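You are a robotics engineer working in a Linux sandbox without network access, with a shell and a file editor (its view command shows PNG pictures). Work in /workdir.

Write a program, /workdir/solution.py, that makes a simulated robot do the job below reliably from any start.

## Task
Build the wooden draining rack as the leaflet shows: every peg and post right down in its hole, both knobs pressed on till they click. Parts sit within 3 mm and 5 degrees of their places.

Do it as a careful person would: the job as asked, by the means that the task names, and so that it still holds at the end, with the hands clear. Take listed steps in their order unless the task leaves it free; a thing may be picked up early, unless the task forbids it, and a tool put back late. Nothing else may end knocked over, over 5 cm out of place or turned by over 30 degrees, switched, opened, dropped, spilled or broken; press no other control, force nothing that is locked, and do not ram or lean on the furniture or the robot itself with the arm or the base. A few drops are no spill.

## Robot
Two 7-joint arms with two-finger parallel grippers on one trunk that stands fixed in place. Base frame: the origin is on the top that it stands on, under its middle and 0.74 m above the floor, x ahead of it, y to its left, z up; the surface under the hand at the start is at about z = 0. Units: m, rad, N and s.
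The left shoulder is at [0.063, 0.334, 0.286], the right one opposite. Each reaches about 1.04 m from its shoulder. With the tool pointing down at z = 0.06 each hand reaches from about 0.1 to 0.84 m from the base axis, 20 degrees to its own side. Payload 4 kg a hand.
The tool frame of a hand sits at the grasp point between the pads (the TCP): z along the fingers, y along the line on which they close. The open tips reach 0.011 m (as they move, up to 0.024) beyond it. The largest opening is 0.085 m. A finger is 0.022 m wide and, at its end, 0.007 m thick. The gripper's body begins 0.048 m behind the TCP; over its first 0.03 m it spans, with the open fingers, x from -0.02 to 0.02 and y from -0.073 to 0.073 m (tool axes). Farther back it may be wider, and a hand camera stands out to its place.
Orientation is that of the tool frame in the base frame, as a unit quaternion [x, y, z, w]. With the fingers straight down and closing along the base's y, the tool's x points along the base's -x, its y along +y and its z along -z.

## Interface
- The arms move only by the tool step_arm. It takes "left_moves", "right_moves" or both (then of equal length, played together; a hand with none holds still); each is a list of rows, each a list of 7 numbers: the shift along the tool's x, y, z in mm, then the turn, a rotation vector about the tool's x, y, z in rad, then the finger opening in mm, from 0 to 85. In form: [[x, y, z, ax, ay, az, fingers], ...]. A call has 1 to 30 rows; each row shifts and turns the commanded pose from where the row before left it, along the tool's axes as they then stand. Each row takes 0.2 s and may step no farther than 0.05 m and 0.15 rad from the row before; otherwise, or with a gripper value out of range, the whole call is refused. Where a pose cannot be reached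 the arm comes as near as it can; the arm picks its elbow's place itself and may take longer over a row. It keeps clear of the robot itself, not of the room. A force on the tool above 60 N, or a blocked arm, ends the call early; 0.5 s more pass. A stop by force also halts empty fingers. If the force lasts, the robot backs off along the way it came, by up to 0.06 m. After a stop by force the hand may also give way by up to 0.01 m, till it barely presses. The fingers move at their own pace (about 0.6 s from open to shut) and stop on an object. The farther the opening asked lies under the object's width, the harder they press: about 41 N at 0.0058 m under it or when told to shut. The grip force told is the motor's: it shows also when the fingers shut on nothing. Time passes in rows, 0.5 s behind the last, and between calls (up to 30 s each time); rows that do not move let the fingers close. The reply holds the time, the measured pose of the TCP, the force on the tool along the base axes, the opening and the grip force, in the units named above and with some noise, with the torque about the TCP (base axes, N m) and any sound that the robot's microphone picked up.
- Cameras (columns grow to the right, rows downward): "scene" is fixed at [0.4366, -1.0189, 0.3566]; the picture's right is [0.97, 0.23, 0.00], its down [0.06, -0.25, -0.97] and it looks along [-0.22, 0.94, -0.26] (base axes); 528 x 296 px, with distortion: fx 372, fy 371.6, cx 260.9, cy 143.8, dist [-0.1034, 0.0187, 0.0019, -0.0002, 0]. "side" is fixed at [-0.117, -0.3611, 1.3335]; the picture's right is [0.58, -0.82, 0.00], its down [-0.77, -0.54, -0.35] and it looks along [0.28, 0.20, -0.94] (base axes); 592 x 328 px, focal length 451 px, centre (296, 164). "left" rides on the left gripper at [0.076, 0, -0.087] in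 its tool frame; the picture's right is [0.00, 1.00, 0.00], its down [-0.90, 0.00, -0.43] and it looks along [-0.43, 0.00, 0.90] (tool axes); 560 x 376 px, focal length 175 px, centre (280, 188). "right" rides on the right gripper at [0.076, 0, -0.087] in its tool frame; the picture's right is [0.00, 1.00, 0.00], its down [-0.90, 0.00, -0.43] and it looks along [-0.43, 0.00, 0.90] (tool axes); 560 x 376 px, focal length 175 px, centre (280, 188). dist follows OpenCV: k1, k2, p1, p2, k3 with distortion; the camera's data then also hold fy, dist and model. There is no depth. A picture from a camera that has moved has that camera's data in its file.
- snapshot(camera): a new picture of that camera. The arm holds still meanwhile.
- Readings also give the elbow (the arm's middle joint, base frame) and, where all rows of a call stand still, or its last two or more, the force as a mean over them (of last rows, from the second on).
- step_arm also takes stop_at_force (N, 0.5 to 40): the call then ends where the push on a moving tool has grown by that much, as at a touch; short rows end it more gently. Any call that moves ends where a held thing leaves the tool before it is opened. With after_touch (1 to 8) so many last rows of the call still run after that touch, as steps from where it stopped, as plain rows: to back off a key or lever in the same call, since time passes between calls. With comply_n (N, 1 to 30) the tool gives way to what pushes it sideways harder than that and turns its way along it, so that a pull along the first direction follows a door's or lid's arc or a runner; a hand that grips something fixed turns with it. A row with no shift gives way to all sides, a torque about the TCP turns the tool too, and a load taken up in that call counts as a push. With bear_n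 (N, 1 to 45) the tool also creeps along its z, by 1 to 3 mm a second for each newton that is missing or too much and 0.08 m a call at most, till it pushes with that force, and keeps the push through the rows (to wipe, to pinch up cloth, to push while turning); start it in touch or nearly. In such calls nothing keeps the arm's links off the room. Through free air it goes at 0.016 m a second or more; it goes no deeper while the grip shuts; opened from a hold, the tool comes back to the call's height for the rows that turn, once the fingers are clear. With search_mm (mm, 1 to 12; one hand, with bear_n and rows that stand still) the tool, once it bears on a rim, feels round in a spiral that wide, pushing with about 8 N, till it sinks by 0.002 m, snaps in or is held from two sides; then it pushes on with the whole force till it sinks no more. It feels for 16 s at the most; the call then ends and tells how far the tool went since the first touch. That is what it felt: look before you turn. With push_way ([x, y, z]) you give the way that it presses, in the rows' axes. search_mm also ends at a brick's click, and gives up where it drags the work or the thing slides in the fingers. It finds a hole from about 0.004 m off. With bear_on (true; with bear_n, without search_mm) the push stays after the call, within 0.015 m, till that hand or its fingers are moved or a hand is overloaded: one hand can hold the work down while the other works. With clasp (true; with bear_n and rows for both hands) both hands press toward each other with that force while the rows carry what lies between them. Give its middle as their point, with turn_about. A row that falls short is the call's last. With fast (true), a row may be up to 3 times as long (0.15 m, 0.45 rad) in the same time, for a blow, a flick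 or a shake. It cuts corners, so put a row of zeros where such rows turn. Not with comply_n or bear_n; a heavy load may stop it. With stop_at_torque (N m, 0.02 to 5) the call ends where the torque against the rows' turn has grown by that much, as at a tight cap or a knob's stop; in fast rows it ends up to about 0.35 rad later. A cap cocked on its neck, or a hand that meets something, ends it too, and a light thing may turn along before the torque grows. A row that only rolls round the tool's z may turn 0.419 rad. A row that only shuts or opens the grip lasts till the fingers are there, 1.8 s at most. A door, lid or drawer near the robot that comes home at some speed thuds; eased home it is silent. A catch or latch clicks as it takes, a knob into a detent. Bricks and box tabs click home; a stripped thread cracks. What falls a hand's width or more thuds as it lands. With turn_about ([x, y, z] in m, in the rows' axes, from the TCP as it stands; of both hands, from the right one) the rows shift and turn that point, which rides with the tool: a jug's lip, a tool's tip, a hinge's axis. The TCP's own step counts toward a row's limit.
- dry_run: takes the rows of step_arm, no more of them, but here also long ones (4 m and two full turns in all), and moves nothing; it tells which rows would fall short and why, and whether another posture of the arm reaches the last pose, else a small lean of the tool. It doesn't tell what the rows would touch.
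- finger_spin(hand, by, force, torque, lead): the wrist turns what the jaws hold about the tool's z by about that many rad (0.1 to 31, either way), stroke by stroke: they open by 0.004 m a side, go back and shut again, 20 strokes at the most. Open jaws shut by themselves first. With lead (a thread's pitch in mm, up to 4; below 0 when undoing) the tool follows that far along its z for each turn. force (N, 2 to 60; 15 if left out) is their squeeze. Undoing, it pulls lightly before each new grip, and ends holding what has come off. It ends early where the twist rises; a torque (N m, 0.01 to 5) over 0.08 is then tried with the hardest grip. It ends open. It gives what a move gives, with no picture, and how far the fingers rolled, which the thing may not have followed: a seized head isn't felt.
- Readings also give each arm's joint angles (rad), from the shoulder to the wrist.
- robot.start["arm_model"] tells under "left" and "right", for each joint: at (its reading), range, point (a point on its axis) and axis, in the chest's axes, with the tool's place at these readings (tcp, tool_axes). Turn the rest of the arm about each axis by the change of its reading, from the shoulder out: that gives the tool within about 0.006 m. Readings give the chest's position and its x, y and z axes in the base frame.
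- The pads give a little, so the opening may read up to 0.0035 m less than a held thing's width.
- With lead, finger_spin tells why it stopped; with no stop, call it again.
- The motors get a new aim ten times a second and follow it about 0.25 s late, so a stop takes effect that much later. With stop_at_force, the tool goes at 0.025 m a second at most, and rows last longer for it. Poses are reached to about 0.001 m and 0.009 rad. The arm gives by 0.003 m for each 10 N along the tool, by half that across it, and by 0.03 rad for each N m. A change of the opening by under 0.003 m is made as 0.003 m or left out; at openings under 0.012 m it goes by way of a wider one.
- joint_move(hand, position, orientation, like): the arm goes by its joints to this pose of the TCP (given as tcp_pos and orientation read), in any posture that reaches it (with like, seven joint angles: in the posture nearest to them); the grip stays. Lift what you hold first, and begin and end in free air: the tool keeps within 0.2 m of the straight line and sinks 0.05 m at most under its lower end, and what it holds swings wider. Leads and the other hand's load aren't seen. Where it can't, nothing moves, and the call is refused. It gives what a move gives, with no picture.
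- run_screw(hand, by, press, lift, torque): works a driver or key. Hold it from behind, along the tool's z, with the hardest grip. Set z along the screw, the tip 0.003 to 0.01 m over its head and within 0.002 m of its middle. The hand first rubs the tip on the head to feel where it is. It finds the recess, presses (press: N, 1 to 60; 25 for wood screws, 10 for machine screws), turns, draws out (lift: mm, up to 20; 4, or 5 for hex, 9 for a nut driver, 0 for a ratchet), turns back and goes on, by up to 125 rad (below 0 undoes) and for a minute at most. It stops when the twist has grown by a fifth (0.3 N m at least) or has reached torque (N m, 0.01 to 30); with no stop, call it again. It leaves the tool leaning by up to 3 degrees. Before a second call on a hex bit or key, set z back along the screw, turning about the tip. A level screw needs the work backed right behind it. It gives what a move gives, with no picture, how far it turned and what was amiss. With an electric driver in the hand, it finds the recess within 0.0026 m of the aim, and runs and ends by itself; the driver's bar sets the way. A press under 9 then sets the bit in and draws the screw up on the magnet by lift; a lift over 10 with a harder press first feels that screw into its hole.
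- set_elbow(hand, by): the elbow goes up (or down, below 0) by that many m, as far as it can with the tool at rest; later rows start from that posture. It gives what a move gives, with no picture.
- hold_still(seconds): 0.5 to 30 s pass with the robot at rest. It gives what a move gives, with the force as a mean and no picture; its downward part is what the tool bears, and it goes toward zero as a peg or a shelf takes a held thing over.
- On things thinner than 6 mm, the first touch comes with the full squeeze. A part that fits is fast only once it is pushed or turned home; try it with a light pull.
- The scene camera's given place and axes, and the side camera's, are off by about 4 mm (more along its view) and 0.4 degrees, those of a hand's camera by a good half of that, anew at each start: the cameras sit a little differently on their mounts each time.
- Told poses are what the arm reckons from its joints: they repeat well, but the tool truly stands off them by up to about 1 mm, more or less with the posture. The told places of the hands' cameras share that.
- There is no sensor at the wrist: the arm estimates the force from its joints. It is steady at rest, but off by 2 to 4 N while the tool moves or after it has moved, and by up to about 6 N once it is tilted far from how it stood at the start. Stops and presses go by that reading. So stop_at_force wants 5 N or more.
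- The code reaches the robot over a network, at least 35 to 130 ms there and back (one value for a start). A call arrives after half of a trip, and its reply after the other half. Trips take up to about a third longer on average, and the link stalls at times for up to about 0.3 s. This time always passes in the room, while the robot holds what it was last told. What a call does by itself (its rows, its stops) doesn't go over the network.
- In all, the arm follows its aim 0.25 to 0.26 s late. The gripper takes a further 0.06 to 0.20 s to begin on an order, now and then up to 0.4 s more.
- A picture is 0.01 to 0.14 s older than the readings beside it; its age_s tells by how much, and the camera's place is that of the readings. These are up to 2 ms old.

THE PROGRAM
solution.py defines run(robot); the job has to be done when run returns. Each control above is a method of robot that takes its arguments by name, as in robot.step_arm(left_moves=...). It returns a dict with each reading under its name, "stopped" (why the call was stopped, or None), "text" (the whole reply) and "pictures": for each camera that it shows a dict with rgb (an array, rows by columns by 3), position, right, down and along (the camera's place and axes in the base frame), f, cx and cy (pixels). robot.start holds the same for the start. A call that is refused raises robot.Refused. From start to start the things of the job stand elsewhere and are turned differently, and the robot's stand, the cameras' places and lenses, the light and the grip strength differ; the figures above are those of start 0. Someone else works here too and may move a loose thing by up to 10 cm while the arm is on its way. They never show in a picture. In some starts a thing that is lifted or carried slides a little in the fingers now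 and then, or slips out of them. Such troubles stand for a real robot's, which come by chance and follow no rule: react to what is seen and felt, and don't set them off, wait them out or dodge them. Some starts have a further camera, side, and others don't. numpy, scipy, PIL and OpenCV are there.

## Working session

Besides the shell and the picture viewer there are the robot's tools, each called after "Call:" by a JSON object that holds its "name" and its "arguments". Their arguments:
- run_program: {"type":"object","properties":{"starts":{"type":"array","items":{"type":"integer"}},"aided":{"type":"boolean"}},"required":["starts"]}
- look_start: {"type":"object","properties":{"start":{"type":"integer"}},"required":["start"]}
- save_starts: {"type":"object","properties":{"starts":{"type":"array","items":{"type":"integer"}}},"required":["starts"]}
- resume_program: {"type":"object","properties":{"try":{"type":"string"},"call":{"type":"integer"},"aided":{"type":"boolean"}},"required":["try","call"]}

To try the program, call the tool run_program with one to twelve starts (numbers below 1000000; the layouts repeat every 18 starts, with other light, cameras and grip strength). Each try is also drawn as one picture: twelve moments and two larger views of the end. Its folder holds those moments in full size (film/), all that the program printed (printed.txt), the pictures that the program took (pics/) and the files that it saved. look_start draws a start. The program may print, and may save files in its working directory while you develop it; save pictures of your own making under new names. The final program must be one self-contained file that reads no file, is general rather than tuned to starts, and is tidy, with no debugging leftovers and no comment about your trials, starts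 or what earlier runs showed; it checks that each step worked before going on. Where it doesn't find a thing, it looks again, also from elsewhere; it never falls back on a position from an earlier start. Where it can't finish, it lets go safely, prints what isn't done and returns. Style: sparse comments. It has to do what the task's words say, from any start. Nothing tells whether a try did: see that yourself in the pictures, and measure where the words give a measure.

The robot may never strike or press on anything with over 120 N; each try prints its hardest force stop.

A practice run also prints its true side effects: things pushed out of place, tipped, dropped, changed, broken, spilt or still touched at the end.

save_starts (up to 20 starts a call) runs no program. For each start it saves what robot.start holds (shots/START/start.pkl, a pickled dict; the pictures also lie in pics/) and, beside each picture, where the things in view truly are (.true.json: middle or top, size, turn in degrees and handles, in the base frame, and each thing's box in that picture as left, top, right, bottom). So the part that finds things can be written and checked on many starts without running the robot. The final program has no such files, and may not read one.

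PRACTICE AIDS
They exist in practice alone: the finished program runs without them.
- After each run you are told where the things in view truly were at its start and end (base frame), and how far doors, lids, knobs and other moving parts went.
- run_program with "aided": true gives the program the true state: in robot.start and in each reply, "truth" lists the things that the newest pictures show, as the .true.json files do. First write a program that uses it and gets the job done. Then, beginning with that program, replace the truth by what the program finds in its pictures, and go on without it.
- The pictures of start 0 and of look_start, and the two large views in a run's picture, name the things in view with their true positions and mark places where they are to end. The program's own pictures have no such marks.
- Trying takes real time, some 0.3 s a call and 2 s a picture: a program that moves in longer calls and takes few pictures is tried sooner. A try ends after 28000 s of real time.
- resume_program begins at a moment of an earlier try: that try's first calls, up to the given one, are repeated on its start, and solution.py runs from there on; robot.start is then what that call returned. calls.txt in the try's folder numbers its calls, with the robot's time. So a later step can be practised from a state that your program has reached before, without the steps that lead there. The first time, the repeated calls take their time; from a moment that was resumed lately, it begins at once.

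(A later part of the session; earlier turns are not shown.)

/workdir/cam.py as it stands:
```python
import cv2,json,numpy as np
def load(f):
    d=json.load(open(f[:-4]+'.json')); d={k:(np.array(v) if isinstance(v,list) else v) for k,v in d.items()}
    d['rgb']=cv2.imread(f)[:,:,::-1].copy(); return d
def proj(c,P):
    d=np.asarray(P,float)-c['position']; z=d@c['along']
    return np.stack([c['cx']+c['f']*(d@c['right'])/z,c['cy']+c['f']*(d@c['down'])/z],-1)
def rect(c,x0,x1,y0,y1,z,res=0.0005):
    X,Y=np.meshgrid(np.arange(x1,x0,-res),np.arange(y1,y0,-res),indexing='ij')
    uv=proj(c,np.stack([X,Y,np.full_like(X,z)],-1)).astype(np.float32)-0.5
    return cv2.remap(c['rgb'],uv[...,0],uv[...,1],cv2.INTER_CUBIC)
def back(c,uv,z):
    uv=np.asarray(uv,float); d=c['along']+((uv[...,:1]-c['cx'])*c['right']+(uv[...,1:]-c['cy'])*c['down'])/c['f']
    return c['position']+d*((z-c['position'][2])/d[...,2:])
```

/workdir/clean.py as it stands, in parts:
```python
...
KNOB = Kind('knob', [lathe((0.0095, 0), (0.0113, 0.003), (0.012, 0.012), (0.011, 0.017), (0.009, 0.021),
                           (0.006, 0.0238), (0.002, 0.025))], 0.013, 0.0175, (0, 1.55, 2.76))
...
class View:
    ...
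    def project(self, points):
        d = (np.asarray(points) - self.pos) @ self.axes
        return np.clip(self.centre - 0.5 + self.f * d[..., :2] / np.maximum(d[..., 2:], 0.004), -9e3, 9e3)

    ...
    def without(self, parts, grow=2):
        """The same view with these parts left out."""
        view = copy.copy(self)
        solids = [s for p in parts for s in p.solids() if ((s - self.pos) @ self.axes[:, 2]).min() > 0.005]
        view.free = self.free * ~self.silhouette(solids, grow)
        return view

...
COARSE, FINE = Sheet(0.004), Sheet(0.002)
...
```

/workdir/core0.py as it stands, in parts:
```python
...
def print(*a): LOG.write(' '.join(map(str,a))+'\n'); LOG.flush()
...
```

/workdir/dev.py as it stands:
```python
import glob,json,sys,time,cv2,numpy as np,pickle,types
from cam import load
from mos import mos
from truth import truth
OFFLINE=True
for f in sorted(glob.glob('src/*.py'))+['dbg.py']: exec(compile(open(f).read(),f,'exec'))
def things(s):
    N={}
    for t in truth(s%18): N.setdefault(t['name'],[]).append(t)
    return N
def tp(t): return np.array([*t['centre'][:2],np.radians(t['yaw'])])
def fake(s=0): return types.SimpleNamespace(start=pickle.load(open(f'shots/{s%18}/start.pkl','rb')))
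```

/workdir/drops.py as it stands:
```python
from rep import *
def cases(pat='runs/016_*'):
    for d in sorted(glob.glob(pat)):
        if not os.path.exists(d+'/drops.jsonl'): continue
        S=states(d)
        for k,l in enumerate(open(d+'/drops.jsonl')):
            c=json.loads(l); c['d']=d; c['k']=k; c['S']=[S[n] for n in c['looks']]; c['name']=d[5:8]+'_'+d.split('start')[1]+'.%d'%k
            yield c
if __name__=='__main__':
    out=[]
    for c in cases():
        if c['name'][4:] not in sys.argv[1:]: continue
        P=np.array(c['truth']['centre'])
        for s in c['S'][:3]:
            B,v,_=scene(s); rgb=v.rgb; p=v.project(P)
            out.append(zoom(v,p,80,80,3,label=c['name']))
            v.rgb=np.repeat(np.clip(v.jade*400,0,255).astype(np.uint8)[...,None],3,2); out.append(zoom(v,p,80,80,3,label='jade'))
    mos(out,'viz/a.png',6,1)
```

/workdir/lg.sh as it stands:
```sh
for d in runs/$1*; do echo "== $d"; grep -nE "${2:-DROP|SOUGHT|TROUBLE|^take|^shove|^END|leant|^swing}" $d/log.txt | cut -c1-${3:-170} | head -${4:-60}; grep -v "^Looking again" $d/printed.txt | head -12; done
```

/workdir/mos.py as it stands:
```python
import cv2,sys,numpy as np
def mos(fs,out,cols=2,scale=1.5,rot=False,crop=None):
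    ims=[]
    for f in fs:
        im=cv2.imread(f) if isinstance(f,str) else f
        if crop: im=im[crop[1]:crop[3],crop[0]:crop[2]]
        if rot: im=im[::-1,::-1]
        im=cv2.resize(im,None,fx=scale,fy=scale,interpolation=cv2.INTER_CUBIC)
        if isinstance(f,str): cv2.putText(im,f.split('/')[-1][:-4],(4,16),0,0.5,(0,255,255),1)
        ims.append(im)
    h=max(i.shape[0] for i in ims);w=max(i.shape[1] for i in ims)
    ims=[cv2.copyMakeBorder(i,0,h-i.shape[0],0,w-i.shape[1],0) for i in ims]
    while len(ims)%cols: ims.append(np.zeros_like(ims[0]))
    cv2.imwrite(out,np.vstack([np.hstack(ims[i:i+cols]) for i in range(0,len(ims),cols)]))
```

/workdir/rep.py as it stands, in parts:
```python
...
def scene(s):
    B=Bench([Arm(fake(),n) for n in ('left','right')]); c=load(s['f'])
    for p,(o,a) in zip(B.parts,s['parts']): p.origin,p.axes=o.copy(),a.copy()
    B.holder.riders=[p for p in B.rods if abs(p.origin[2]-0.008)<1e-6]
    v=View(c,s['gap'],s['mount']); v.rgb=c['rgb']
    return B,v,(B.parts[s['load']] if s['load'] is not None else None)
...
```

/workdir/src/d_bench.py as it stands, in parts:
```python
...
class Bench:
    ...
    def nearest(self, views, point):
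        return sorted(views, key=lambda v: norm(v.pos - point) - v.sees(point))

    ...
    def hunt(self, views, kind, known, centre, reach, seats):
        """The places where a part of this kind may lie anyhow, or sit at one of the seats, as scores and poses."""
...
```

```bash
cd /workdir; sh lg.sh 027 "DROP|SOUGHT|TROUBLE [^t]|TROUBLE the [a-z]* [^w]|^take|^set|^shove|^END" 130 48
```

```text
== runs/027_start452
1:PLANNED DROPS (2 3 4 12 13)
186:DROP rail 0 8 [0.427 -0.034 0.071]
210:SOUGHT rail looks 29-34 uv [0.046 0.133] z 0.007 lean 0 (true 0 err (2.000 -1.000 0.000))
220:TROUBLE the rail is not where it was
296:SOUGHT rail looks 48-53 uv [-0.012 0.204] z 0.007 lean 0 (true 0 err (3.000 1.000 0.000))
298:shove rail 4.595 right [0.507 -0.143 0.030 2.432 0.300] [-0.008 0.110 0.000]
346:SOUGHT rail looks 54-61 uv [-0.116 0.183] z 0.007 lean 0 (true 0 err (3.000 -0.000 0.000))
347:take rail 2.681 left 0.042 [0.488 0.252 0.027 -1.503 -0.450] [0.488 0.252 0.051 -1.503 -0.450]
356:set rail -3.843 [0.494 0.318 0.027 1.222 -0.454]
391:SOUGHT rail looks 62-67 uv [-0.433 0.189] z 0.007 lean 0 (true 0 err (2.000 -1.000 -0.000))
448:DROP knob 12 17 [0.343 0.078 0.181]
473:SOUGHT knob looks 75-80 uv [0.053 -0.001] z 0.042 lean 89 (true 86 err (0.000 -1.000 1.000))
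474:take knob 10.538 left 0.042 [0.286 -0.030 0.057 -2.604 0.600] [0.286 -0.030 0.081 -2.604 0.600]
483:set knob 9.740 [0.473 0.318 0.027 1.192 0.585]
516:SOUGHT knob looks 81-86 uv [-0.303 0.137] z 0.012 lean 89 (true 88 err (1.000 -0.000 1.000))
517:take knob 1.825 left 0.042 [0.472 0.304 0.028 -1.658 0.450] [0.472 0.304 0.052 -1.658 0.450]
526:set knob -3.349 [0.369 0.497 0.023 2.536 -1.097]
560:SOUGHT knob looks 87-92 uv [-0.483 -0.001] z 0.013 lean 0 (true 0 err (1.000 -0.000 -0.000))
609:DROP knob 8 11 [0.333 -0.121 0.194]
665:SOUGHT knob looks 100-113 uv [0.493 -0.052] z 0.013 lean 89 (true 88 err (2.000 4.000 2.000))
666:take knob 3.957 left 0.042 [0.196 -0.446 0.027 1.222 0.600] [0.196 -0.446 0.051 1.222 0.600]
681:set knob -4.740 [0.134 -0.194 0.024 -3.157 -0.946]
749:SOUGHT knob looks 114-121 uv [0.241 -0.156] z 0.013 lean 0 (true 180 err (-0.000 -0.000 -0.000))
806:TROUBLE the knob does not go onto its post
892:TROUBLE the knob does not go onto its post
893:set knob -5.162 [0.438 -0.156 0.030 -1.213 -0.303]
940:SOUGHT knob looks 143-150 uv [0.169 0.159] z 0.013 lean 0 (true 180 err (1.000 1.000 -0.000))
994:TROUBLE the knob does not click
1062:SOUGHT knob looks 171-176 uv [0.111 0.039] z 0.171 lean 0 (true 158 err (-3.000 0.000 -1.000))
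1108:TROUBLE the knob does not go onto its post
1109:set knob -5.114 [0.293 -0.215 0.031 -1.965 0.149]
1143:SOUGHT knob looks 183-188 uv [0.245 0.018] z 0.013 lean 0 (true 180 err (1.000 0.000 -0.000))
1191:TROUBLE the knob does not go onto its post
1275:TROUBLE the knob does not go onto its post
1276:set knob -5.143 [0.293 -0.213 0.031 -1.665 0.152]
1311:SOUGHT knob looks 210-215 uv [0.241 0.020] z 0.013 lean 0 (true 180 err (1.000 -0.000 -0.000))
1362:TROUBLE the knob does not click
1434:SOUGHT knob looks 236-241 uv [0.251 0.013] z 0.012 lean 89 (true 89 err (0.000 2.000 0.000))
1435:take knob 10.351 left 0.042 [0.285 -0.222 0.029 -1.745 0.150] [0.285 -0.222 0.053 -1.745 0.150]
1449:set knob 9.164 [0.469 0.308 0.030 -2.056 0.128]
1481:SOUGHT knob looks 242-247 uv [-0.295 0.136] z 0.012 lean 89 (true 89 err (1.000 -1.000 0.000))
1482:take knob 1.380 left 0.042 [0.471 0.315 0.028 1.484 0.450] [0.471 0.315 0.052 1.484 0.450]
1491:set knob -3.357 [0.477 0.324 0.023 -2.049 -1.095]
1525:SOUGHT knob looks 248-253 uv [-0.298 0.135] z 0.013 lean 0 (true 0 err (1.000 -1.000 -0.000))
1876:DROP peg 12 13 [0.265 0.224 0.103]
1901:SOUGHT peg looks 305-310 uv [-0.213 -0.021] z 0.030 lean 90 (true 90 err (2.000 -1.000 0.000))
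1902:take peg 3.473 left 0.030 [0.313 0.239 0.051 -0.321 0.600] [0.313 0.239 0.075 -0.321 0.600]
1910:set peg -3.597 [0.482 0.328 0.056 -2.149 -0.970]
== runs/027_start453
1:PLANNED DROPS (6)
338:DROP peg 2 14 [0.324 0.255 0.069]
363:SOUGHT peg looks 50-55 uv [-0.357 0.022] z 0.059 lean 26 (true 26 err (-2.000 -1.000 -2.000))
364:take peg 0.762 left 0.030 [0.313 0.304 0.108 -1.494 0.000] [0.313 0.304 0.132 -1.494 0.000]
372:set peg -5.235 [0.321 0.381 0.099 0.194 0.445]
403:SOUGHT peg looks 56-61 uv [-0.449 0.021] z 0.048 lean 0 (true 0 err (-1.000 -2.000 -1.000))
743:END ()
== runs/027_start454
1:PLANNED DROPS (2 3)
189:DROP rail 10 14 [0.323 -0.043 0.193]
215:SOUGHT rail looks 29-34 uv [0.075 0.111] z 0.007 lean 0 (true 0 err (-2.000 -1.000 0.000))
262:TROUBLE the knob is not where it was
299:SOUGHT knob looks 42-47 uv [0.220 -0.017] z 0.013 lean 89 (true 0 err (12.000 64.000 -0.000))
300:take knob 10.533 left 0.042 [0.263 -0.241 0.029 -0.960 -0.300] [0.263 -0.241 0.053 -0.960 -0.300]
305:TROUBLE the left hand met something
383:SOUGHT knob looks 59-64 uv [0.279 -0.046] z 0.013 lean 0 (true 0 err (-1.000 0.000 -0.000))
400:DROP knob 6 11 [0.283 -0.212 0.175]
446:SOUGHT knob looks 67-74 uv [0.179 -0.124] z 0.012 lean 0 (true 0 err (-111.000 10.000 -6.000))
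486:END (knob peg peg peg peg peg peg peg peg pot)
Not done (no hand gets at the knob). Still to do: knob, peg, peg, peg, peg, peg, peg, peg, peg, pot, the last check.
== runs/027_start458
1:PLANNED DROPS (12 13)
227:TROUBLE the knob is not where it was
251:SOUGHT knob looks 34-39 uv [0.254 -0.141] z 0.013 lean 0 (true 0 err (-1.000 -0.000 -0.000))
603:DROP peg 11 16 [0.233 -0.067 0.153]
628:SOUGHT peg looks 94-99 uv [-0.050 -0.019] z 0.036 lean 90 (true 90 err (-1.000 1.000 -0.000))
629:take peg 0.053 left 0.030 [0.197 -0.081 0.110 -0.716 0.000] [0.197 -0.081 0.134 -0.716 0.000]
637:set peg -5.019 [0.350 0.064 0.101 -0.742 -0.001]
668:SOUGHT peg looks 100-105 uv [-0.016 0.164] z 0.048 lean 0 (true 0 err (-0.000 -0.000 -1.000))
669:take peg 0.058 left 0.030 [0.167 -0.055 0.110 -0.716 0.000] [0.167 -0.055 0.134 -0.716 0.000]
678:set peg -4.898 [0.422 -0.000 0.100 -1.039 0.004]
707:SOUGHT peg looks 106-111 uv [0.080 0.165] z 0.048 lean 0 (true 0 err (0.000 1.000 -1.000))
708:take peg 0.012 left 0.030 [0.136 -0.029 0.110 -1.240 0.000] [0.136 -0.029 0.134 -1.240 0.000]
716:set peg -4.729 [0.440 0.095 0.100 -1.352 0.001]
746:SOUGHT peg looks 112-117 uv [0.032 0.246] z 0.048 lean 0 (true 0 err (0.000 0.000 -1.000))
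747:take peg 2.130 left 0.030 [0.262 -0.068 0.109 -2.287 0.300] [0.262 -0.068 0.133 -2.287 0.300]
755:set peg -4.954 [0.151 -0.193 0.099 -0.108 0.299]
789:SOUGHT peg looks 118-123 uv [0.000 -0.161] z 0.048 lean 0 (true 0 err (1.000 0.000 -1.000))
790:take peg 2.136 left 0.030 [0.232 -0.041 0.109 -2.287 0.300] [0.232 -0.041 0.133 -2.287 0.300]
799:set peg -4.842 [0.225 -0.257 0.100 0.295 0.300]
842:SOUGHT peg looks 124-129 uv [0.099 -0.164] z 0.048 lean 0 (true 0 err (0.000 0.000 -1.000))
843:take peg 2.142 left 0.030 [0.202 -0.015 0.109 -2.287 0.300] [0.202 -0.015 0.133 -2.287 0.300]
851:set peg -4.801 [0.257 0.318 0.100 -0.062 0.298]
857:TROUBLE the peg slipped out of the fingers
958:SOUGHT peg looks 141-148 uv [-0.297 0.263] z 0.006 lean 90 (true 90 err (1.000 1.000 0.000))
983:SOUGHT peg looks 149-154 uv [-0.048 -0.020] z 0.036 lean 90 (true 90 err (-0.000 -0.000 -0.000))
984:take peg 0.908 left 0.030 [0.209 0.324 0.027 -0.115 0.600] [0.209 0.324 0.051 -0.115 0.600]
993:set peg -4.465 [0.513 0.212 0.057 -2.099 -0.968]
1024:SOUGHT peg looks 155-160 uv [0.016 0.362] z 0.048 lean 0 (true 180 err (0.000 0.000 -1.000))
1025:take peg 1.126 left 0.030 [0.170 0.010 0.108 -2.282 0.450] [0.170 0.010 0.132 -2.282 0.450]
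1034:set peg -4.902 [0.201 0.290 0.099 -0.277 0.448]
1089:SOUGHT peg looks 161-167 uv [-0.278 0.236] z 0.048 lean 0 (true 0 err (1.000 1.000 -1.000))
1091:shove peg 0.384 left [0.147 -0.019 0.058 -2.158 0.150] [0.033 -0.022 0.000]
1121:SOUGHT peg looks 168-173 uv [-0.022 -0.019] z 0.036 lean 90 (true 90 err (0.000 -0.000 -0.000))
1123:shove peg 0.923 left [0.277 -0.112 0.058 -1.439 0.150] [-0.032 0.024 0.000]
1154:SOUGHT peg looks 174-179 uv [-0.055 -0.023] z 0.036 lean 90 (true 90 err (1.000 0.000 -0.000))
1155:take peg 12.576 left 0.030 [0.193 -0.047 0.057 -0.594 -0.300] [0.154 -0.021 0.065 -0.594 -0.300]
1164:set peg 9.385 [0.578 0.248 0.027 1.191 -0.296]
1197:SOUGHT peg looks 180-185 uv [0.038 0.457] z 0.006 lean 90 (true 90 err (-0.000 1.000 0.000))
1198:take peg 1.034 left 0.030 [0.585 0.261 0.027 1.191 0.600] [0.585 0.261 0.051 1.191 0.600]
1206:set peg -4.164 [0.477 0.408 0.056 2.132 -0.979]
1236:SOUGHT peg looks 186-191 uv [-0.160 0.514] z 0.048 lean 0 (true 0 err (0.000 0.000 -1.000))
1536:DROP pot 13 14 [0.252 -0.202 0.102]
1560:SOUGHT pot looks 226-231 uv [0.156 -0.183] z 0.028 lean 90 (true 90 err (-0.000 1.000 -0.000))
1561:take pot 7.312 right 0.073 [0.248 -0.340 0.031 -1.658 0.600] [0.248 -0.340 0.055 -1.658 0.600]
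1574:set pot -4.616 [0.435 -0.009 0.077 -0.800 -0.970]
1607:SOUGHT pot looks 232-237 uv [0.101 0.164] z 0.048 lean 0 (true 0 err (-1.000 1.000 -1.000))
1672:END ()
== runs/027_start459
1:PLANNED DROPS (2 3 4 13)
196:DROP rail 7 15 [0.343 -0.107 0.193]
223:SOUGHT rail looks 29-34 uv [0.041 0.151] z 0.007 lean 0 (true 0 err (-1.000 1.000 0.000))
274:DROP knob 11 12 [0.233 -0.156 0.190]
300:SOUGHT knob looks 42-47 uv [0.113 0.018] z 0.042 lean 0 (true 0 err (-1.000 2.000 -1.000))
348:DROP knob 7 9 [0.258 -0.201 0.193]
379:SOUGHT knob looks 55-60 uv [0.187 0.279] z 0.013 lean 89 (true 128 err (0.000 0.000 -0.000))
380:take knob 3.499 left 0.042 [0.474 -0.252 0.026 0.087 -0.750] [0.474 -0.252 0.050 0.087 -0.750]
394:set knob -4.832 [0.444 -0.022 0.027 -2.017 0.801]
424:SOUGHT knob looks 61-66 uv [-0.038 0.243] z 0.013 lean 0 (true 0 err (-1.000 1.000 -0.000))
778:DROP pot 12 17 [0.266 -0.055 0.192]
803:SOUGHT pot looks 122-127 uv [0.047 0.207] z 0.028 lean 90 (true 90 err (0.000 1.000 -0.000))
804:take pot 9.225 left 0.073 [0.436 -0.114 0.032 -3.113 0.000] [0.436 -0.114 0.056 -3.113 0.000]
813:set pot 7.387 [0.441 -0.005 0.032 1.138 0.000]
846:SOUGHT pot looks 128-133 uv [-0.087 0.255] z 0.028 lean 90 (true 90 err (-1.000 2.000 -1.000))
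847:take pot 0.728 left 0.073 [0.441 -0.006 0.031 -1.996 0.600] [0.441 -0.006 0.055 -1.996 0.600]
856:set pot -5.219 [0.448 0.013 0.078 1.022 -0.973]
888:SOUGHT pot looks 134-139 uv [-0.083 0.251] z 0.048 lean 0 (true 0 err (-1.000 1.000 -1.000))
957:END ()
== runs/027_start466
1:PLANNED DROPS (2 4 12 13)
199:DROP rail 3 9 [0.419 0.019 0.218]
222:SOUGHT rail looks 29-34 uv [0.020 0.137] z 0.007 lean 0 (true 0 err (1.000 -2.000 0.000))
307:TROUBLE the knob is not where it was
343:SOUGHT knob looks 47-52 uv [0.315 -0.059] z 0.013 lean 0 (true 0 err (-1.000 0.000 -0.000))
362:DROP knob 6 17 [0.261 -0.214 0.112]
443:SOUGHT knob looks 66-71 uv [0.274 -0.047] z 0.013 lean 0 (true 0 err (-1.000 -0.000 -0.000))
770:DROP peg 12 15 [0.165 0.056 0.069]
793:SOUGHT peg looks 121-126 uv [0.037 -0.213] z 0.006 lean 90 (true 90 err (-1.000 1.000 0.000))
794:take peg 6.198 left 0.030 [0.088 -0.052 0.027 -1.115 0.600] [0.088 -0.052 0.051 -1.115 0.600]
807:set peg -4.905 [0.141 -0.174 0.094 -3.152 -0.973]
840:SOUGHT peg looks 127-132 uv [0.201 -0.167] z 0.048 lean 0 (true 0 err (0.000 1.000 -1.000))
891:DROP pot 5 13 [0.285 -0.181 0.082]
918:SOUGHT pot looks 139-144 uv [0.243 0.010] z 0.048 lean 0 (true 0 err (-0.000 0.000 -1.000))
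983:END ()
```

```bash
cd /workdir && sed -n 250,400p runs/027_start454/log.txt | grep -v "dry\|^      [lr] t" | cut -c1-260; cat v1.py
```

```text
    look#39 l
   sight base [-0.027 -0.036 1.482] 0.906
plan knob 45.508 left 0.042 [0.256 -0.307 0.030 1.124 0.150] [0.258 0.109 0.189 -2.233 0.150]
    look#40 l
   sight knob [-2.901 0.027 0.000] 1.000
    look#41 l
   sight knob [1.607 1.465 -0.000] 0.336
TROUBLE the knob is not where it was
    look#42 r
    look#43 r
    look#44 r
   hunt knob 3 ((0.095 [0.255 -0.308 0.013] [-3.056 2.760]) (0.061 [0.158 -0.226 0.012] [-1.125 1.550]))
    look#45 l
    look#46 l
    look#47 l
   hunt knob 6 ((0.209 [0.266 -0.244 0.013] [-0.229 2.760]) (0.193 [0.253 -0.308 0.013] [-0.000 0.000]))
SOUGHT knob looks 42-47 uv [0.220 -0.017] z 0.013 lean 89 (true 0 err (12.000 64.000 -0.000))
take knob 10.533 left 0.042 [0.263 -0.241 0.029 -0.960 -0.300] [0.263 -0.241 0.053 -0.960 -0.300]
TROUBLE the left hand met something
    look#48 l
    look#49 l
    look#50 l
    look#51 l
    look#52 r
    look#53 r
    look#54 r
    look#55 r
   stayed base [1.575 -0.063 -1.469] 0.978
   stayed holder [-0.589 0.002 0.264] 1.000
   stayed pot [-8.3 4.4 -0.0] 0.047
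   stayed knob [0.435 0.610 0.000] 1.000
   find pot 0.340 [0.269 -0.242 -0.000] 1.018
    look#56 r
    look#57 r
    look#58 r
   stayed base [1.604 -0.069 -0.352] 0.940
   shows post [0.099 0.007 -0.001]
   shows post [0.011 -0.003 0.000]
   shows rail [0.249 0.006 0.002]
    look#59 r
    look#60 r
    look#61 r
   hunt knob 3 ((0.113 [0.256 -0.308 0.013] [-2.591 2.760]) (0.056 [0.157 -0.227 0.012] [-1.512 1.550]))
    look#62 l
    look#63 l
    look#64 l
   hunt knob 6 ((0.196 [0.253 -0.308 0.013] [-0.000 0.000]))
SOUGHT knob looks 59-64 uv [0.279 -0.046] z 0.013 lean 0 (true 0 err (-1.000 0.000 -0.000))
plan knob 48.570 left 0.042 [0.254 -0.306 0.030 -1.977 -0.150] [0.262 0.112 0.189 -0.925 -0.150]
    look#65 l
   sight knob [-0.782 0.172 0.000] 1.000
    look#66 l
   sight knob [0.901 0.704 -0.000] 1.000
DROP knob 6 11 [0.283 -0.212 0.175]
from rep import *
out=[]
for a in sys.argv[1:]:
    d,ns=a.split(':'); d=glob.glob('runs/'+d.replace('_','_start'))[0]; S=states(d)
    for n in ns.split(','):
        s=S[int(n)]; im=cv2.imread(s['f']); cv2.putText(im,n,(2,14),0,0.5,(0,255,255),1); out.append(im)
mos(out,'viz/a.png',3,1)
```

```bash
cd /workdir && python3 v1.py 027_454:40,41,42,43,44,45,46,47,65
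```

```text
(no output)
```

View /workdir/viz/a.png

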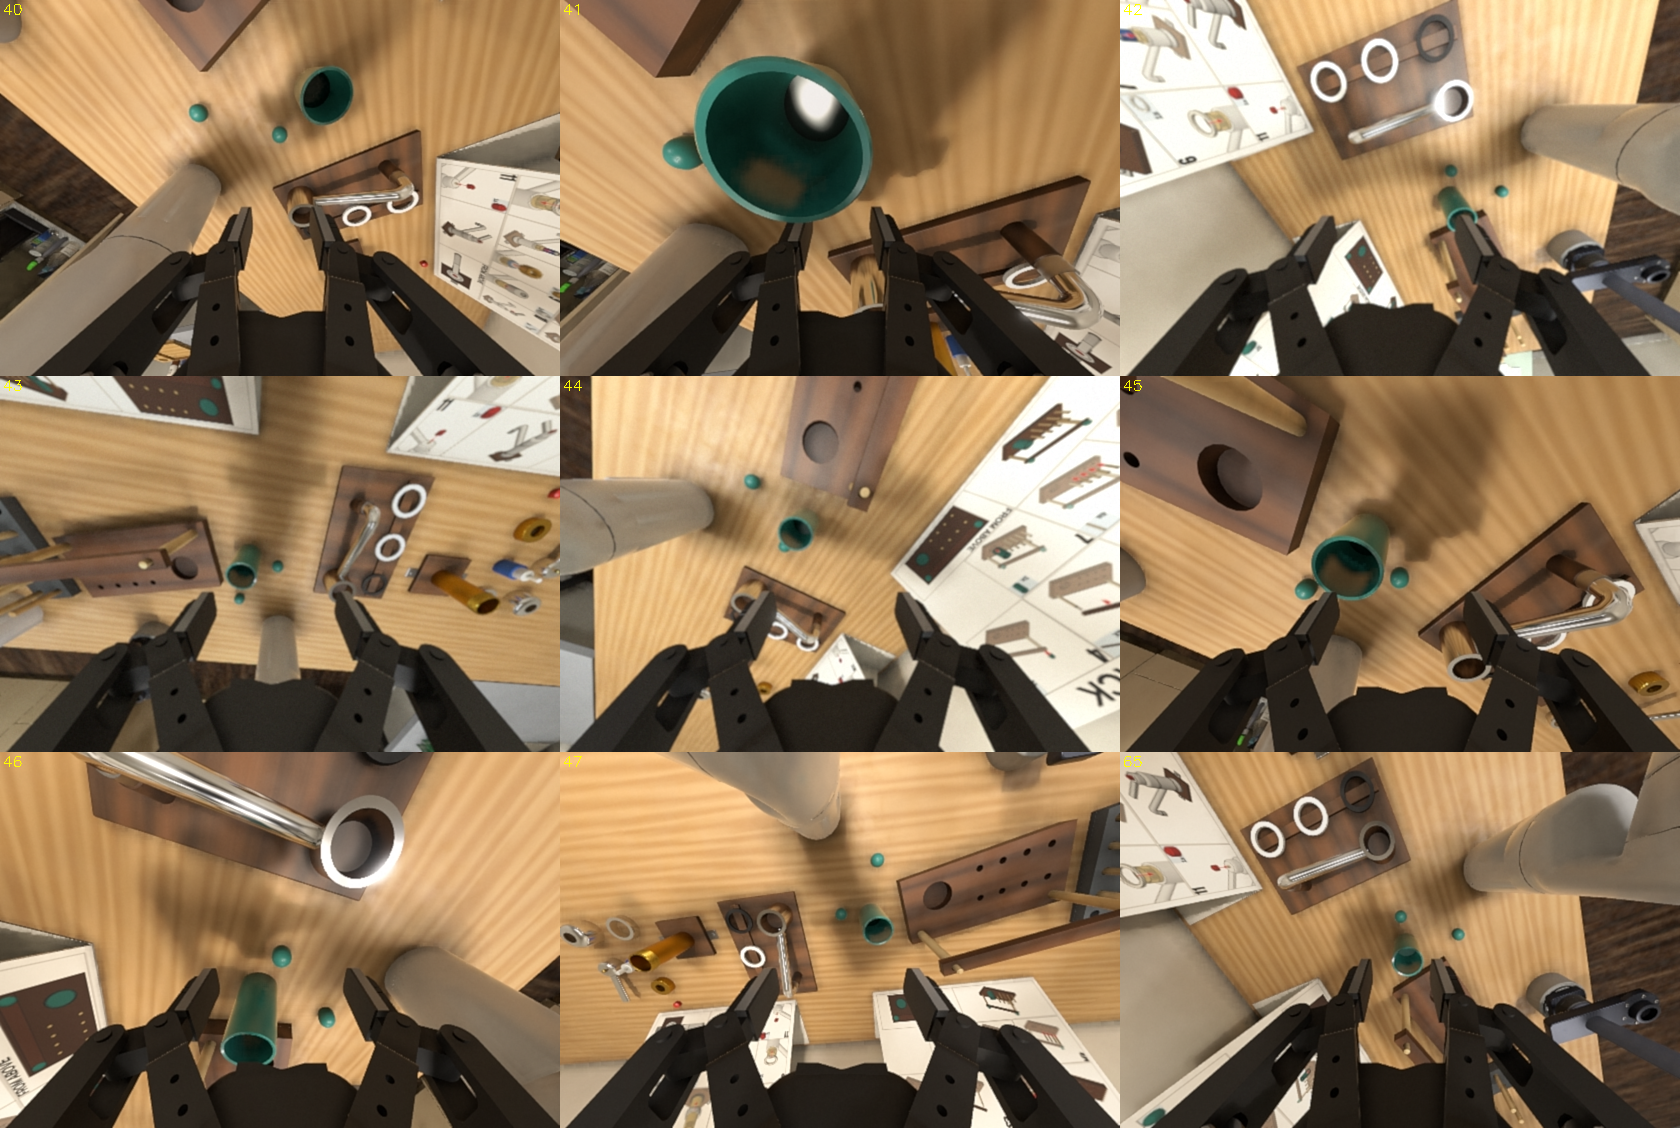

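```bash
cd /workdir && for f in runs/0[12]*/log.txt; do grep -B6 -m1 -E "TROUBLE.*(not where|moved)" $f | grep -E "sight|TROUBLE" | awk -v f=$(dirname $f | sed 's/runs.//') 'BEGIN{printf "%s: ", f} /sight/{printf "%s %s; ", $2, $NF} /TROUBLE/{printf "%s", $3} END{print ""}' | grep -v ": $"; done; ls runs | grep -c "^0[12]"
```

```text
011_start101: knob 1.000; knob 0.000; knob
011_start104: base 0.501; base 0.474; base
011_start108: holder 0.540; holder 0.425; holder
011_start113: knob 1.000; knob 0.000; knob
011_start120: rail 0.933; rail 0.111; rail
013_start104: base 0.533; base
013_start115: holder 0.429; holder
013_start201: holder 0.576; holder
014_start302: base 0.571; base
014_start303: holder 0.525; holder
014_start304: base 0.708; base 0.567; base
014_start305: base 0.777; base 0.522; base
021_start19: rail 0.910; rail 0.000; rail
022_start396: knob 1.000; knob 0.000; knob
022_start408: knob 1.000; knob 0.000; knob
027_start452: rail 0.716; rail 0.000; rail
027_start454: knob 1.000; knob 0.336; knob
027_start458: knob 1.000; knob 0.000; knob
027_start466: knob 1.000; knob 0.000; knob
77
```

```bash
cd /workdir && cat rep.py; python3 v1.py 027_452:111,112,113,119,120,121,148,149,150
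```

```text
from dev import *
import dev
def states(d):
    S=[];f=open(d+'/state.pkl','rb')
    try:
        while 1: S.append(pickle.load(f))
    except EOFError: pass
    fs=sorted((x for x in glob.glob(d+'/pics/*.png') if not x.split('/')[-1].startswith('000')),key=lambda x:int(x.split('/')[-1].split('_')[0]))
    return {s['n']:dict(s,f=fs[s['n']-1]) for s in S}
def scene(s):
    B=Bench([Arm(fake(),n) for n in ('left','right')]); c=load(s['f'])
    for p,(o,a) in zip(B.parts,s['parts']): p.origin,p.axes=o.copy(),a.copy()
    B.holder.riders=[p for p in B.rods if abs(p.origin[2]-0.008)<1e-6]
    v=View(c,s['gap'],s['mount']); v.rgb=c['rgb']
    return B,v,(B.parts[s['load']] if s['load'] is not None else None)
def zoom(v,centre,w,h,K,parts=(),pts=None,label=''):
    x0,y0=int(np.clip(centre[0]-w/2,0,560-w)),int(np.clip(centre[1]-h/2,0,376-h))
    im=cv2.resize(v.rgb[y0:y0+h,x0:x0+w,::-1],None,fx=K,fy=K,interpolation=cv2.INTER_CUBIC)
    def dr(U,col):
        for u in U: cv2.circle(im,tuple(np.round((u-[x0,y0]+0.5)*K-0.5).astype(int)),0 if K<4 else 1,col,-1)
    for p in parts:
        for s in p.solids(): dr(outline(v,s)[0][::2],(0,255,0))
    if pts is not None: dr(v.project(pts),(0,0,255))
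    cv2.putText(im,str(label),(2,12),0,0.45,(0,255,255),1)
    return im
def job_at(run,n):
    """A Job as it stood at look n (arm poses not restored)."""
    d=glob.glob('runs/'+run.replace('_','_start'))[0]; S=states(d)
    J=Job(fake()); B=J.bench
    def setp(s):
        for p,(o,a) in zip(B.parts,s['parts']): p.origin,p.axes=o.copy(),a.copy()
    setp(S[15]); mounts={S[k]['arm']:S[k]['mount'] for k in sorted(S)}
    first=[View(load(S[k]['f']),S[k]['gap'],mounts[S[k]['arm']]) for k in range(1,15)]
    B.find_table(first[:8]); B.map_clutter(first)
    if hasattr(B,'remember'): B.remember(first[:8])
    setp(S[n])
    B.holder.riders=[p for p in B.rods if abs(p.origin[2]-0.008)<1e-6]
    B.base.riders=[p for p in B.parts[2:] if any(norm(p.origin-B.base.at(s[2]))<0.0015 for s in J.steps)]
    return J,S
def view_of(s):
    c=load(s['f']); v=View(c,s['gap'],s['mount']); v.rgb=c['rgb']; return v
def topmap(B,*skip,K=1):
    h=B.heights(*skip)[1]; im=cv2.applyColorMap(np.uint8(np.clip(h*850,0,255)),cv2.COLORMAP_JET); im[(h==0)]=255; im[(h==0)&~B.table[FINE_IN_COARSE]]=160
    return np.ascontiguousarray(im[::-1,::-1])
def mp(xy): i,j=FINE.index(xy); return (int(FINE.shape[1]-1-j),int(FINE.shape[0]-1-i))
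if __name__=='__main__':
    out=[]
    for a in sys.argv[1:]:
        d,ns=a.split(':'); d=glob.glob('runs/'+d.replace('_','_start'))[0]; S=states(d)
        for n in ns.split(','):
            B,v,p=scene(S[int(n)])
            out.append(zoom(v,(280,200),90,150,3,[p] if p else [],BASE_SHAPE.points(v,B.base.pose)[0],a.split(':')[0]+':'+n))
    mos(out,'viz/a.png',6,1)
```

View /workdir/viz/a.png

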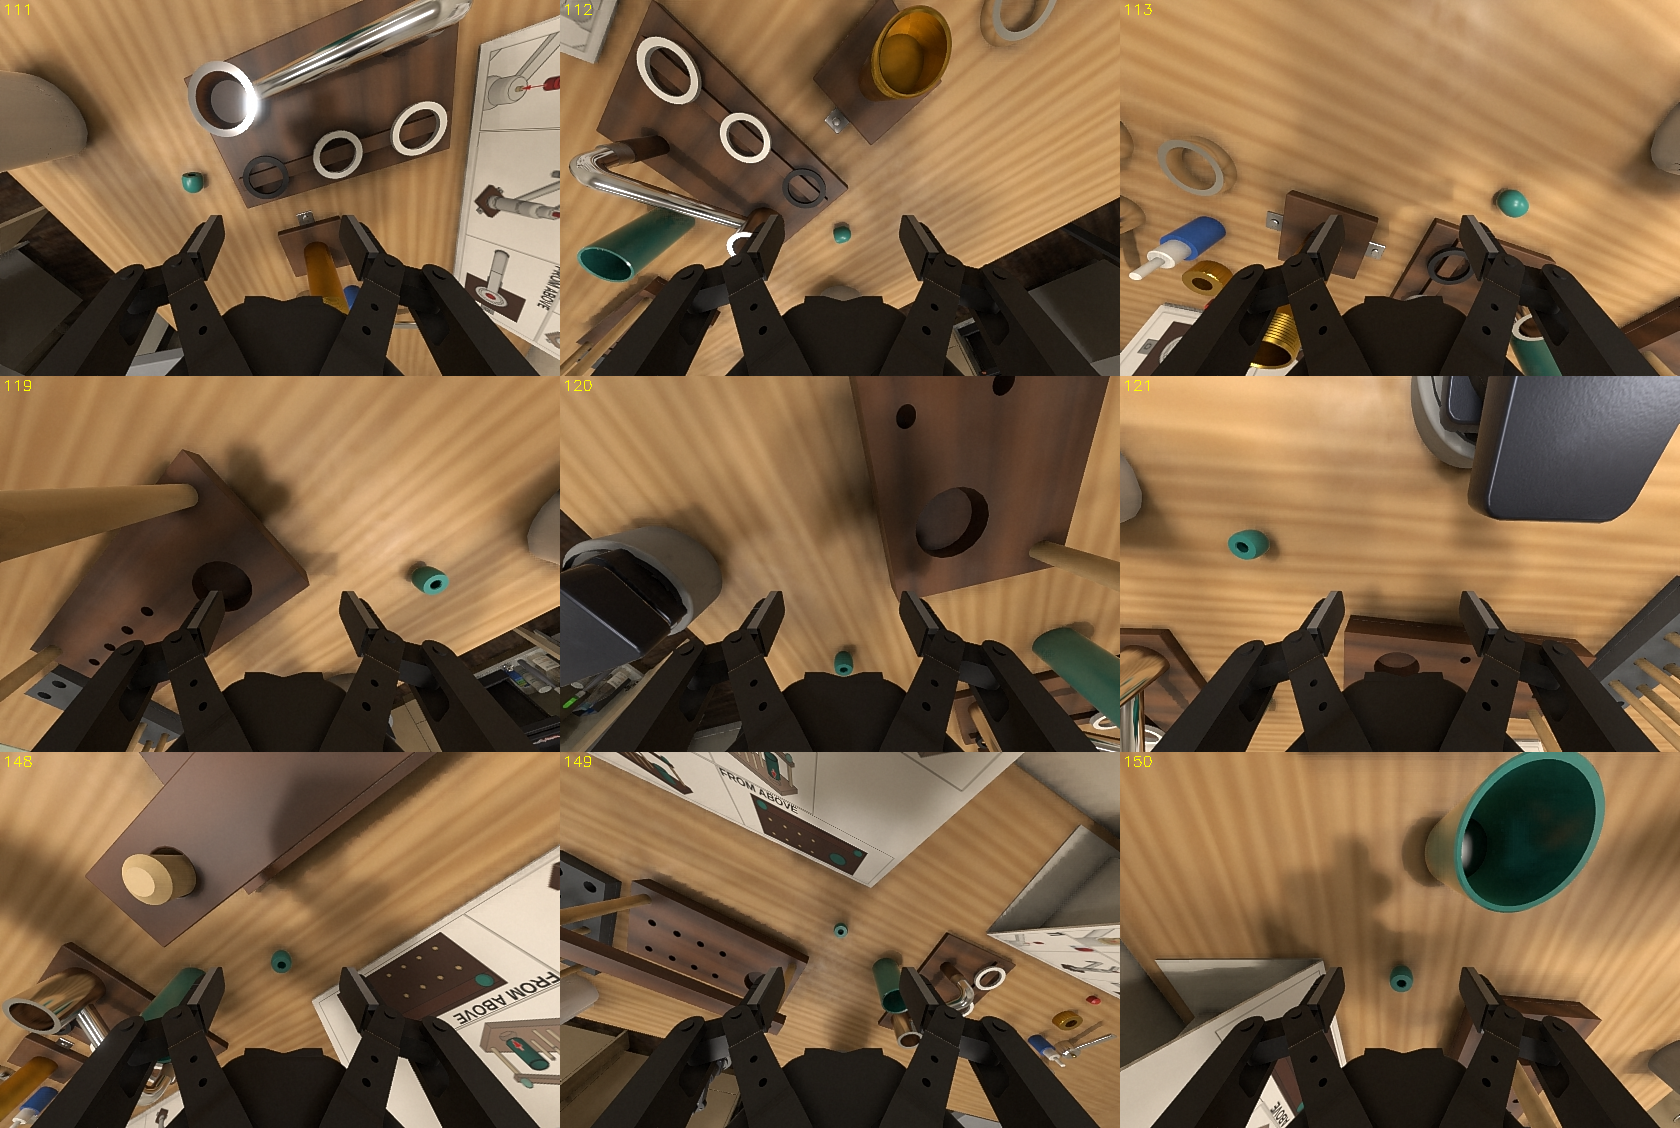

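```bash
cd /workdir && grep -l "orient_knob\|KNOB" t2*.py; cat t27.py | head -50; cat dev.py; for f in runs/*/drops.jsonl; do grep -c '"rail knob"' $f | sed "s|^|$f |"; done | grep -v " 0$"
```

```text
t24.py
t25.py
t26.py
t27.py
from t25 import *
P={'old':KNOB.corners,'new':lathe((0.0106,0),(0.0117,0.004),(0.012,0.010),(0.0113,0.017),(0.0092,0.021),(0.0062,0.0238),(0.002,0.025))}
for name,tilt,T,pose,rec in D:
    s='%-10s %3d was %3d |'%(name,tilt,np.degrees(pose[4]))
    for k,cor in P.items():
        c,n=costs(rec,pose,cor,2)
        if not n: continue
        g=[c[0],c[1:37].min(),c[37:].min()]; k=c.argmin()
        s+=' n%d %.2f %.2f %.2f -> %3d yaw %4d %s |'%(n,*g,np.degrees(A_[k,1]),np.degrees(wrap(A_[k,0]-pose[3])),'ok ' if abs(np.degrees(A_[k,1])-tilt)<20 else 'BAD')
    print(s)
import glob,json,sys,time,cv2,numpy as np,pickle,types
from cam import load
from mos import mos
from truth import truth
OFFLINE=True
for f in sorted(glob.glob('src/*.py'))+['dbg.py']: exec(compile(open(f).read(),f,'exec'))
def things(s):
    N={}
    for t in truth(s%18): N.setdefault(t['name'],[]).append(t)
    return N
def tp(t): return np.array([*t['centre'][:2],np.radians(t['yaw'])])
def fake(s=0): return types.SimpleNamespace(start=pickle.load(open(f'shots/{s%18}/start.pkl','rb')))
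runs/016_start1/drops.jsonl 2
runs/016_start2/drops.jsonl 2
runs/016_start3/drops.jsonl 1
runs/016_start4/drops.jsonl 2
runs/017_start10/drops.jsonl 2
runs/017_start12/drops.jsonl 2
runs/017_start6/drops.jsonl 2
runs/017_start7/drops.jsonl 2
runs/017_start8/drops.jsonl 1
runs/017_start9/drops.jsonl 2
runs/018_start20/drops.jsonl 1
runs/023_start418/drops.jsonl 1
runs/023_start420/drops.jsonl 9
runs/024_start419/drops.jsonl 6
runs/024_start422/drops.jsonl 1
runs/024_start423/drops.jsonl 1
runs/024_start427/drops.jsonl 1
runs/027_start452/drops.jsonl 12
runs/027_start454/drops.jsonl 3
runs/027_start458/drops.jsonl 1
runs/027_start459/drops.jsonl 3
runs/027_start466/drops.jsonl 2
```

```bash
cd /workdir && cat t25.py; cat t24.py | head -40
```

```text
from rep import *
import pickle
D=pickle.load(open('/tmp/knobs.pkl','rb'))
ways=heading(np.arange(48)*np.pi/24)
def radii(uv):
    """distance to hull along ways from the origin"""
    h=(uv@ways.T).max(-2); c=ways@ways.T
    return np.where(c>0.3,h[...,None,:]/np.maximum(c,0.3),1e9).min(-1)
def mk(d):
    v=View.__new__(View); v.__dict__.update(d); return v
A_=np.array([(0,0,0)]+[(y,l,0) for l in (1.55,2.76) for y in np.arange(36)*np.pi/18]); AX=attitude(*A_.T) if 0 else np.array([attitude(*a) for a in A_])
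def costs(rec,pose,corners,mode):
    pts=np.einsum('aij,pj->api',AX,corners-KNOB.middle)+pose[:3]; tot=[]
    for d in rec:
        v=mk(d); c=v.project(pose[:3]); model=radii(v.project(pts)-c); r0=model.mean(0)
        img=v.red if mode==0 else -v.jade if mode==1 else np.exp(v.red)
        found,rise=v.rises(img,c+r0[:,None]*ways,ways,0.35*r0.mean()+1)
        w=step(rise/max(np.median(rise),1e-3),0.3,0.6)*v.pick(v.free,found,0)
        if w.sum()<30: continue
        off=norm(found-c)-model; rows=np.c_[ways,np.ones(48)]
        fit=np.linalg.lstsq(rows*w[:,None],(off*w).T,rcond=None)[0]; res=off-(rows@fit).T
        s=0.2+0.02*r0.mean()
        tot.append((np.log1p((res/s)**2)*w).sum(1)/48)
    return np.sum(tot,0),len(tot)
if __name__=='__main__':
  for name,tilt,T,pose,rec in D:
    s='%s %3d old %3d |'%(name,tilt,np.degrees(pose[4]))
    for mode in (0,2):
        c,n=costs(rec,pose,KNOB.corners,mode); g=[c[0],c[1:37].min(),c[37:].min()]; k=c.argmin()
        s+=' n%d %.2f %.2f %.2f -> %3d yaw %4d %s |'%(n,*g,np.degrees(A_[k,1]),np.degrees(wrap(A_[k,0]-pose[3])),'ok ' if abs(np.degrees(A_[k,1])-tilt)<20 else 'BAD')
    print(s)
from drops import *
import pickle
ways=heading(np.arange(48)*np.pi/24)
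D=[]
for c in cases('runs/0*'):
    if not c['truth'] or c['truth']['name']!='rail knob' or c['name'] in('024_423.1','024_427.5') or (c['name'][:7]=='023_420' and c['k']>1): continue
    views=[scene(s)[1] for s in c['S']]; B=scene(c['S'][0])[0]; T=np.array(c['truth']['centre']); part=B.parts[c['part']]
    B.table=(COARSE.xy[...,0]>-0.05)&(COARSE.xy[...,0]<0.7)&(abs(COARSE.xy[...,1])<0.6); B.clutter*=0
    known=[p for p in B.parts[2:] if p is not part and p.origin[0]>-0.9]
    vs=B.nearest(views,T)[:6]; C=B.hunt(vs,KNOB,known,T,0.07,[]); pose=C[0][1]
    rec=[]
    for v in vs:
        w=v.without(known+B.trunk); centre=v.project(pose[:3])
        cl=Clues(v,KNOB,B.base,B.holder,known+B.trunk)
        x0,y0=np.clip(centre.astype(int)-40,0,(480,296)); s=np.s_[y0:y0+80,x0:x0+80]
        u=copy.copy(w)
        for k,val in list(u.__dict__.items()):
            if isinstance(val,np.ndarray) and val.shape[:2]==(376,560): setattr(u,k,val[s].copy())
        u.centre=u.centre-(x0,y0); rec.append(u.__dict__)
    D.append((c['name'],c['truth']['tilt'],T,pose,rec)); print(c['name'],c['truth']['tilt'],np.degrees(pose[3:5]).round(),end=' | ')
pickle.dump(D,open('/tmp/knobs.pkl','wb'))
```

```bash
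cd /workdir && cat drops.py; cat > t29.py <<'EOF'
from drops import *
import pickle
D=[]
for c in cases('runs/0*'):
    if not c['truth'] or c['truth']['name']!='rail knob' or c['name'] in('024_423.1','024_427.5','027_454.1','027_454.3') or (c['name'][:7]=='023_420' and c['k']>1): continue
    SS=[scene(s) for s in c['S']]; views=[s[1] for s in SS]; B=SS[0][0]; T=np.array(c['truth']['centre']); part=B.parts[c['part']]
    B.table=(COARSE.xy[...,0]>-0.05)&(COARSE.xy[...,0]<0.7)&(abs(COARSE.xy[...,1])<0.6); B.clutter*=0
    known=[p for p in B.parts[2:] if p is not part and p.origin[0]>-0.9]
    vs=B.nearest(views,T)[:6]; C=B.hunt(vs,KNOB,known,T,0.05,[])
    if not C: print('none',c['name']); continue
    pose=C[0][1]; rec=[]
    for v in vs:
        w=v.without(known+B.trunk); centre=v.project(pose[:3])
        x0,y0=np.clip(centre.astype(int)-40,0,(480,296)); s=np.s_[y0:y0+80,x0:x0+80]
        u=copy.copy(w)
        for k,val in list(u.__dict__.items()):
            if isinstance(val,np.ndarray) and val.shape[:2]==(376,560): setattr(u,k,val[s].copy())
        u.centre=u.centre-(x0,y0); rec.append(u.__dict__)
    D.append((c['name'],c['truth']['tilt'],T,pose,rec)); print(c['name'],c['truth']['tilt'],((pose[:3]-T)*1000).round(),end=' | ',flush=True)
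pickle.dump(D,open('/tmp/knobs.pkl','wb'))
EOF
time python3 t29.py
```

```text
from rep import *
def cases(pat='runs/016_*'):
    for d in sorted(glob.glob(pat)):
        if not os.path.exists(d+'/drops.jsonl'): continue
        S=states(d)
        for k,l in enumerate(open(d+'/drops.jsonl')):
            c=json.loads(l); c['d']=d; c['k']=k; c['S']=[S[n] for n in c['looks']]; c['name']=d[5:8]+'_'+d.split('start')[1]+'.%d'%k
            yield c
if __name__=='__main__':
    out=[]
    for c in cases():
        if c['name'][4:] not in sys.argv[1:]: continue
        P=np.array(c['truth']['centre'])
        for s in c['S'][:3]:
            B,v,_=scene(s); rgb=v.rgb; p=v.project(P)
            out.append(zoom(v,p,80,80,3,label=c['name']))
            v.rgb=np.repeat(np.clip(v.jade*400,0,255).astype(np.uint8)[...,None],3,2); out.append(zoom(v,p,80,80,3,label='jade'))
    mos(out,'viz/a.png',6,1)
016_1.0 0 [-1.  1. -0.] | 016_1.1 0 [-1.  1. -0.] | 016_2.0 89 [-1.  1.  0.] | 016_2.1 88 [0. 0. 0.] | 016_3.0 0 [ 0.  1. -0.] | 016_4.0 0 [ 0. -1. -0.] | 016_4.1 89 [1. 0. 0.] | 017_10.3 88 [-0. -0.  0.] | 017_10.4 0 [-0. -0. -0.] | 017_12.2 158 [-0.  1. -0.] | 017_12.3 158 [ 1.  1. -0.] | 017_6.3 89 [-1. -1.  1.] | 017_6.4 88 [0. 3. 1.] | 017_7.2 0 [-1.  1. -0.] | 017_7.3 89 [-2.  2.  1.] | 017_8.2 0 [15. 35. -1.] | 017_9.2 0 [ 1. -1. -1.] | 017_9.3 88 [1. 1. 1.] | 018_20.1 0 [-2.  1. -0.] | 023_418.0 0 [-1. -0. -0.] | 023_420.0 88 [-0. -0.  0.] | 023_420.1 88 [-0.  1.  0.] | 024_419.3 88 [-1. -1.  0.] | 024_419.4 87 [ 1. -2.  1.] | 024_419.5 88 [-0. -3.  1.] | 024_419.6 88 [ 0. -3.  1.] | 024_419.7 87 [-1. -1.  0.] | 024_419.8 89 [-1.  0.  0.] | 024_422.1 0 [-1. -1. -0.] | 027_452.4 86 [ 0. -1.  1.] | 027_452.5 88 [ 1. -0.  1.] | 027_452.6 0 [ 1. -0. -0.] | 027_452.7 88 [2. 4. 2.] |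 027_452.8 180 [-0. -0. -0.] | 027_452.9 180 [ 1.  1. -0.] | 027_452.10 158 [   7.  -18. -130.] | 027_452.11 180 [ 1.  0. -0.] | 027_452.12 180 [ 1. -0. -0.] | 027_452.13 89 [0. 2. 0.] | 027_452.14 89 [ 1. -1.  0.] | 027_452.15 0 [ 1. -1. -0.] | 027_454.2 0 [-1.  0. -0.] | 027_458.0 0 [-1. -0. -0.] | 027_459.1 0 [-1.  2. -1.] | 027_459.2 128 [ 0.  0. -0.] | 027_459.3 0 [-1.  1. -0.] | 027_466.1 0 [-1.  0. -0.] | 027_466.2 0 [-1. -0. -0.] | 
real	0m34.475s
user	0m24.547s
sys	0m0.701s
```

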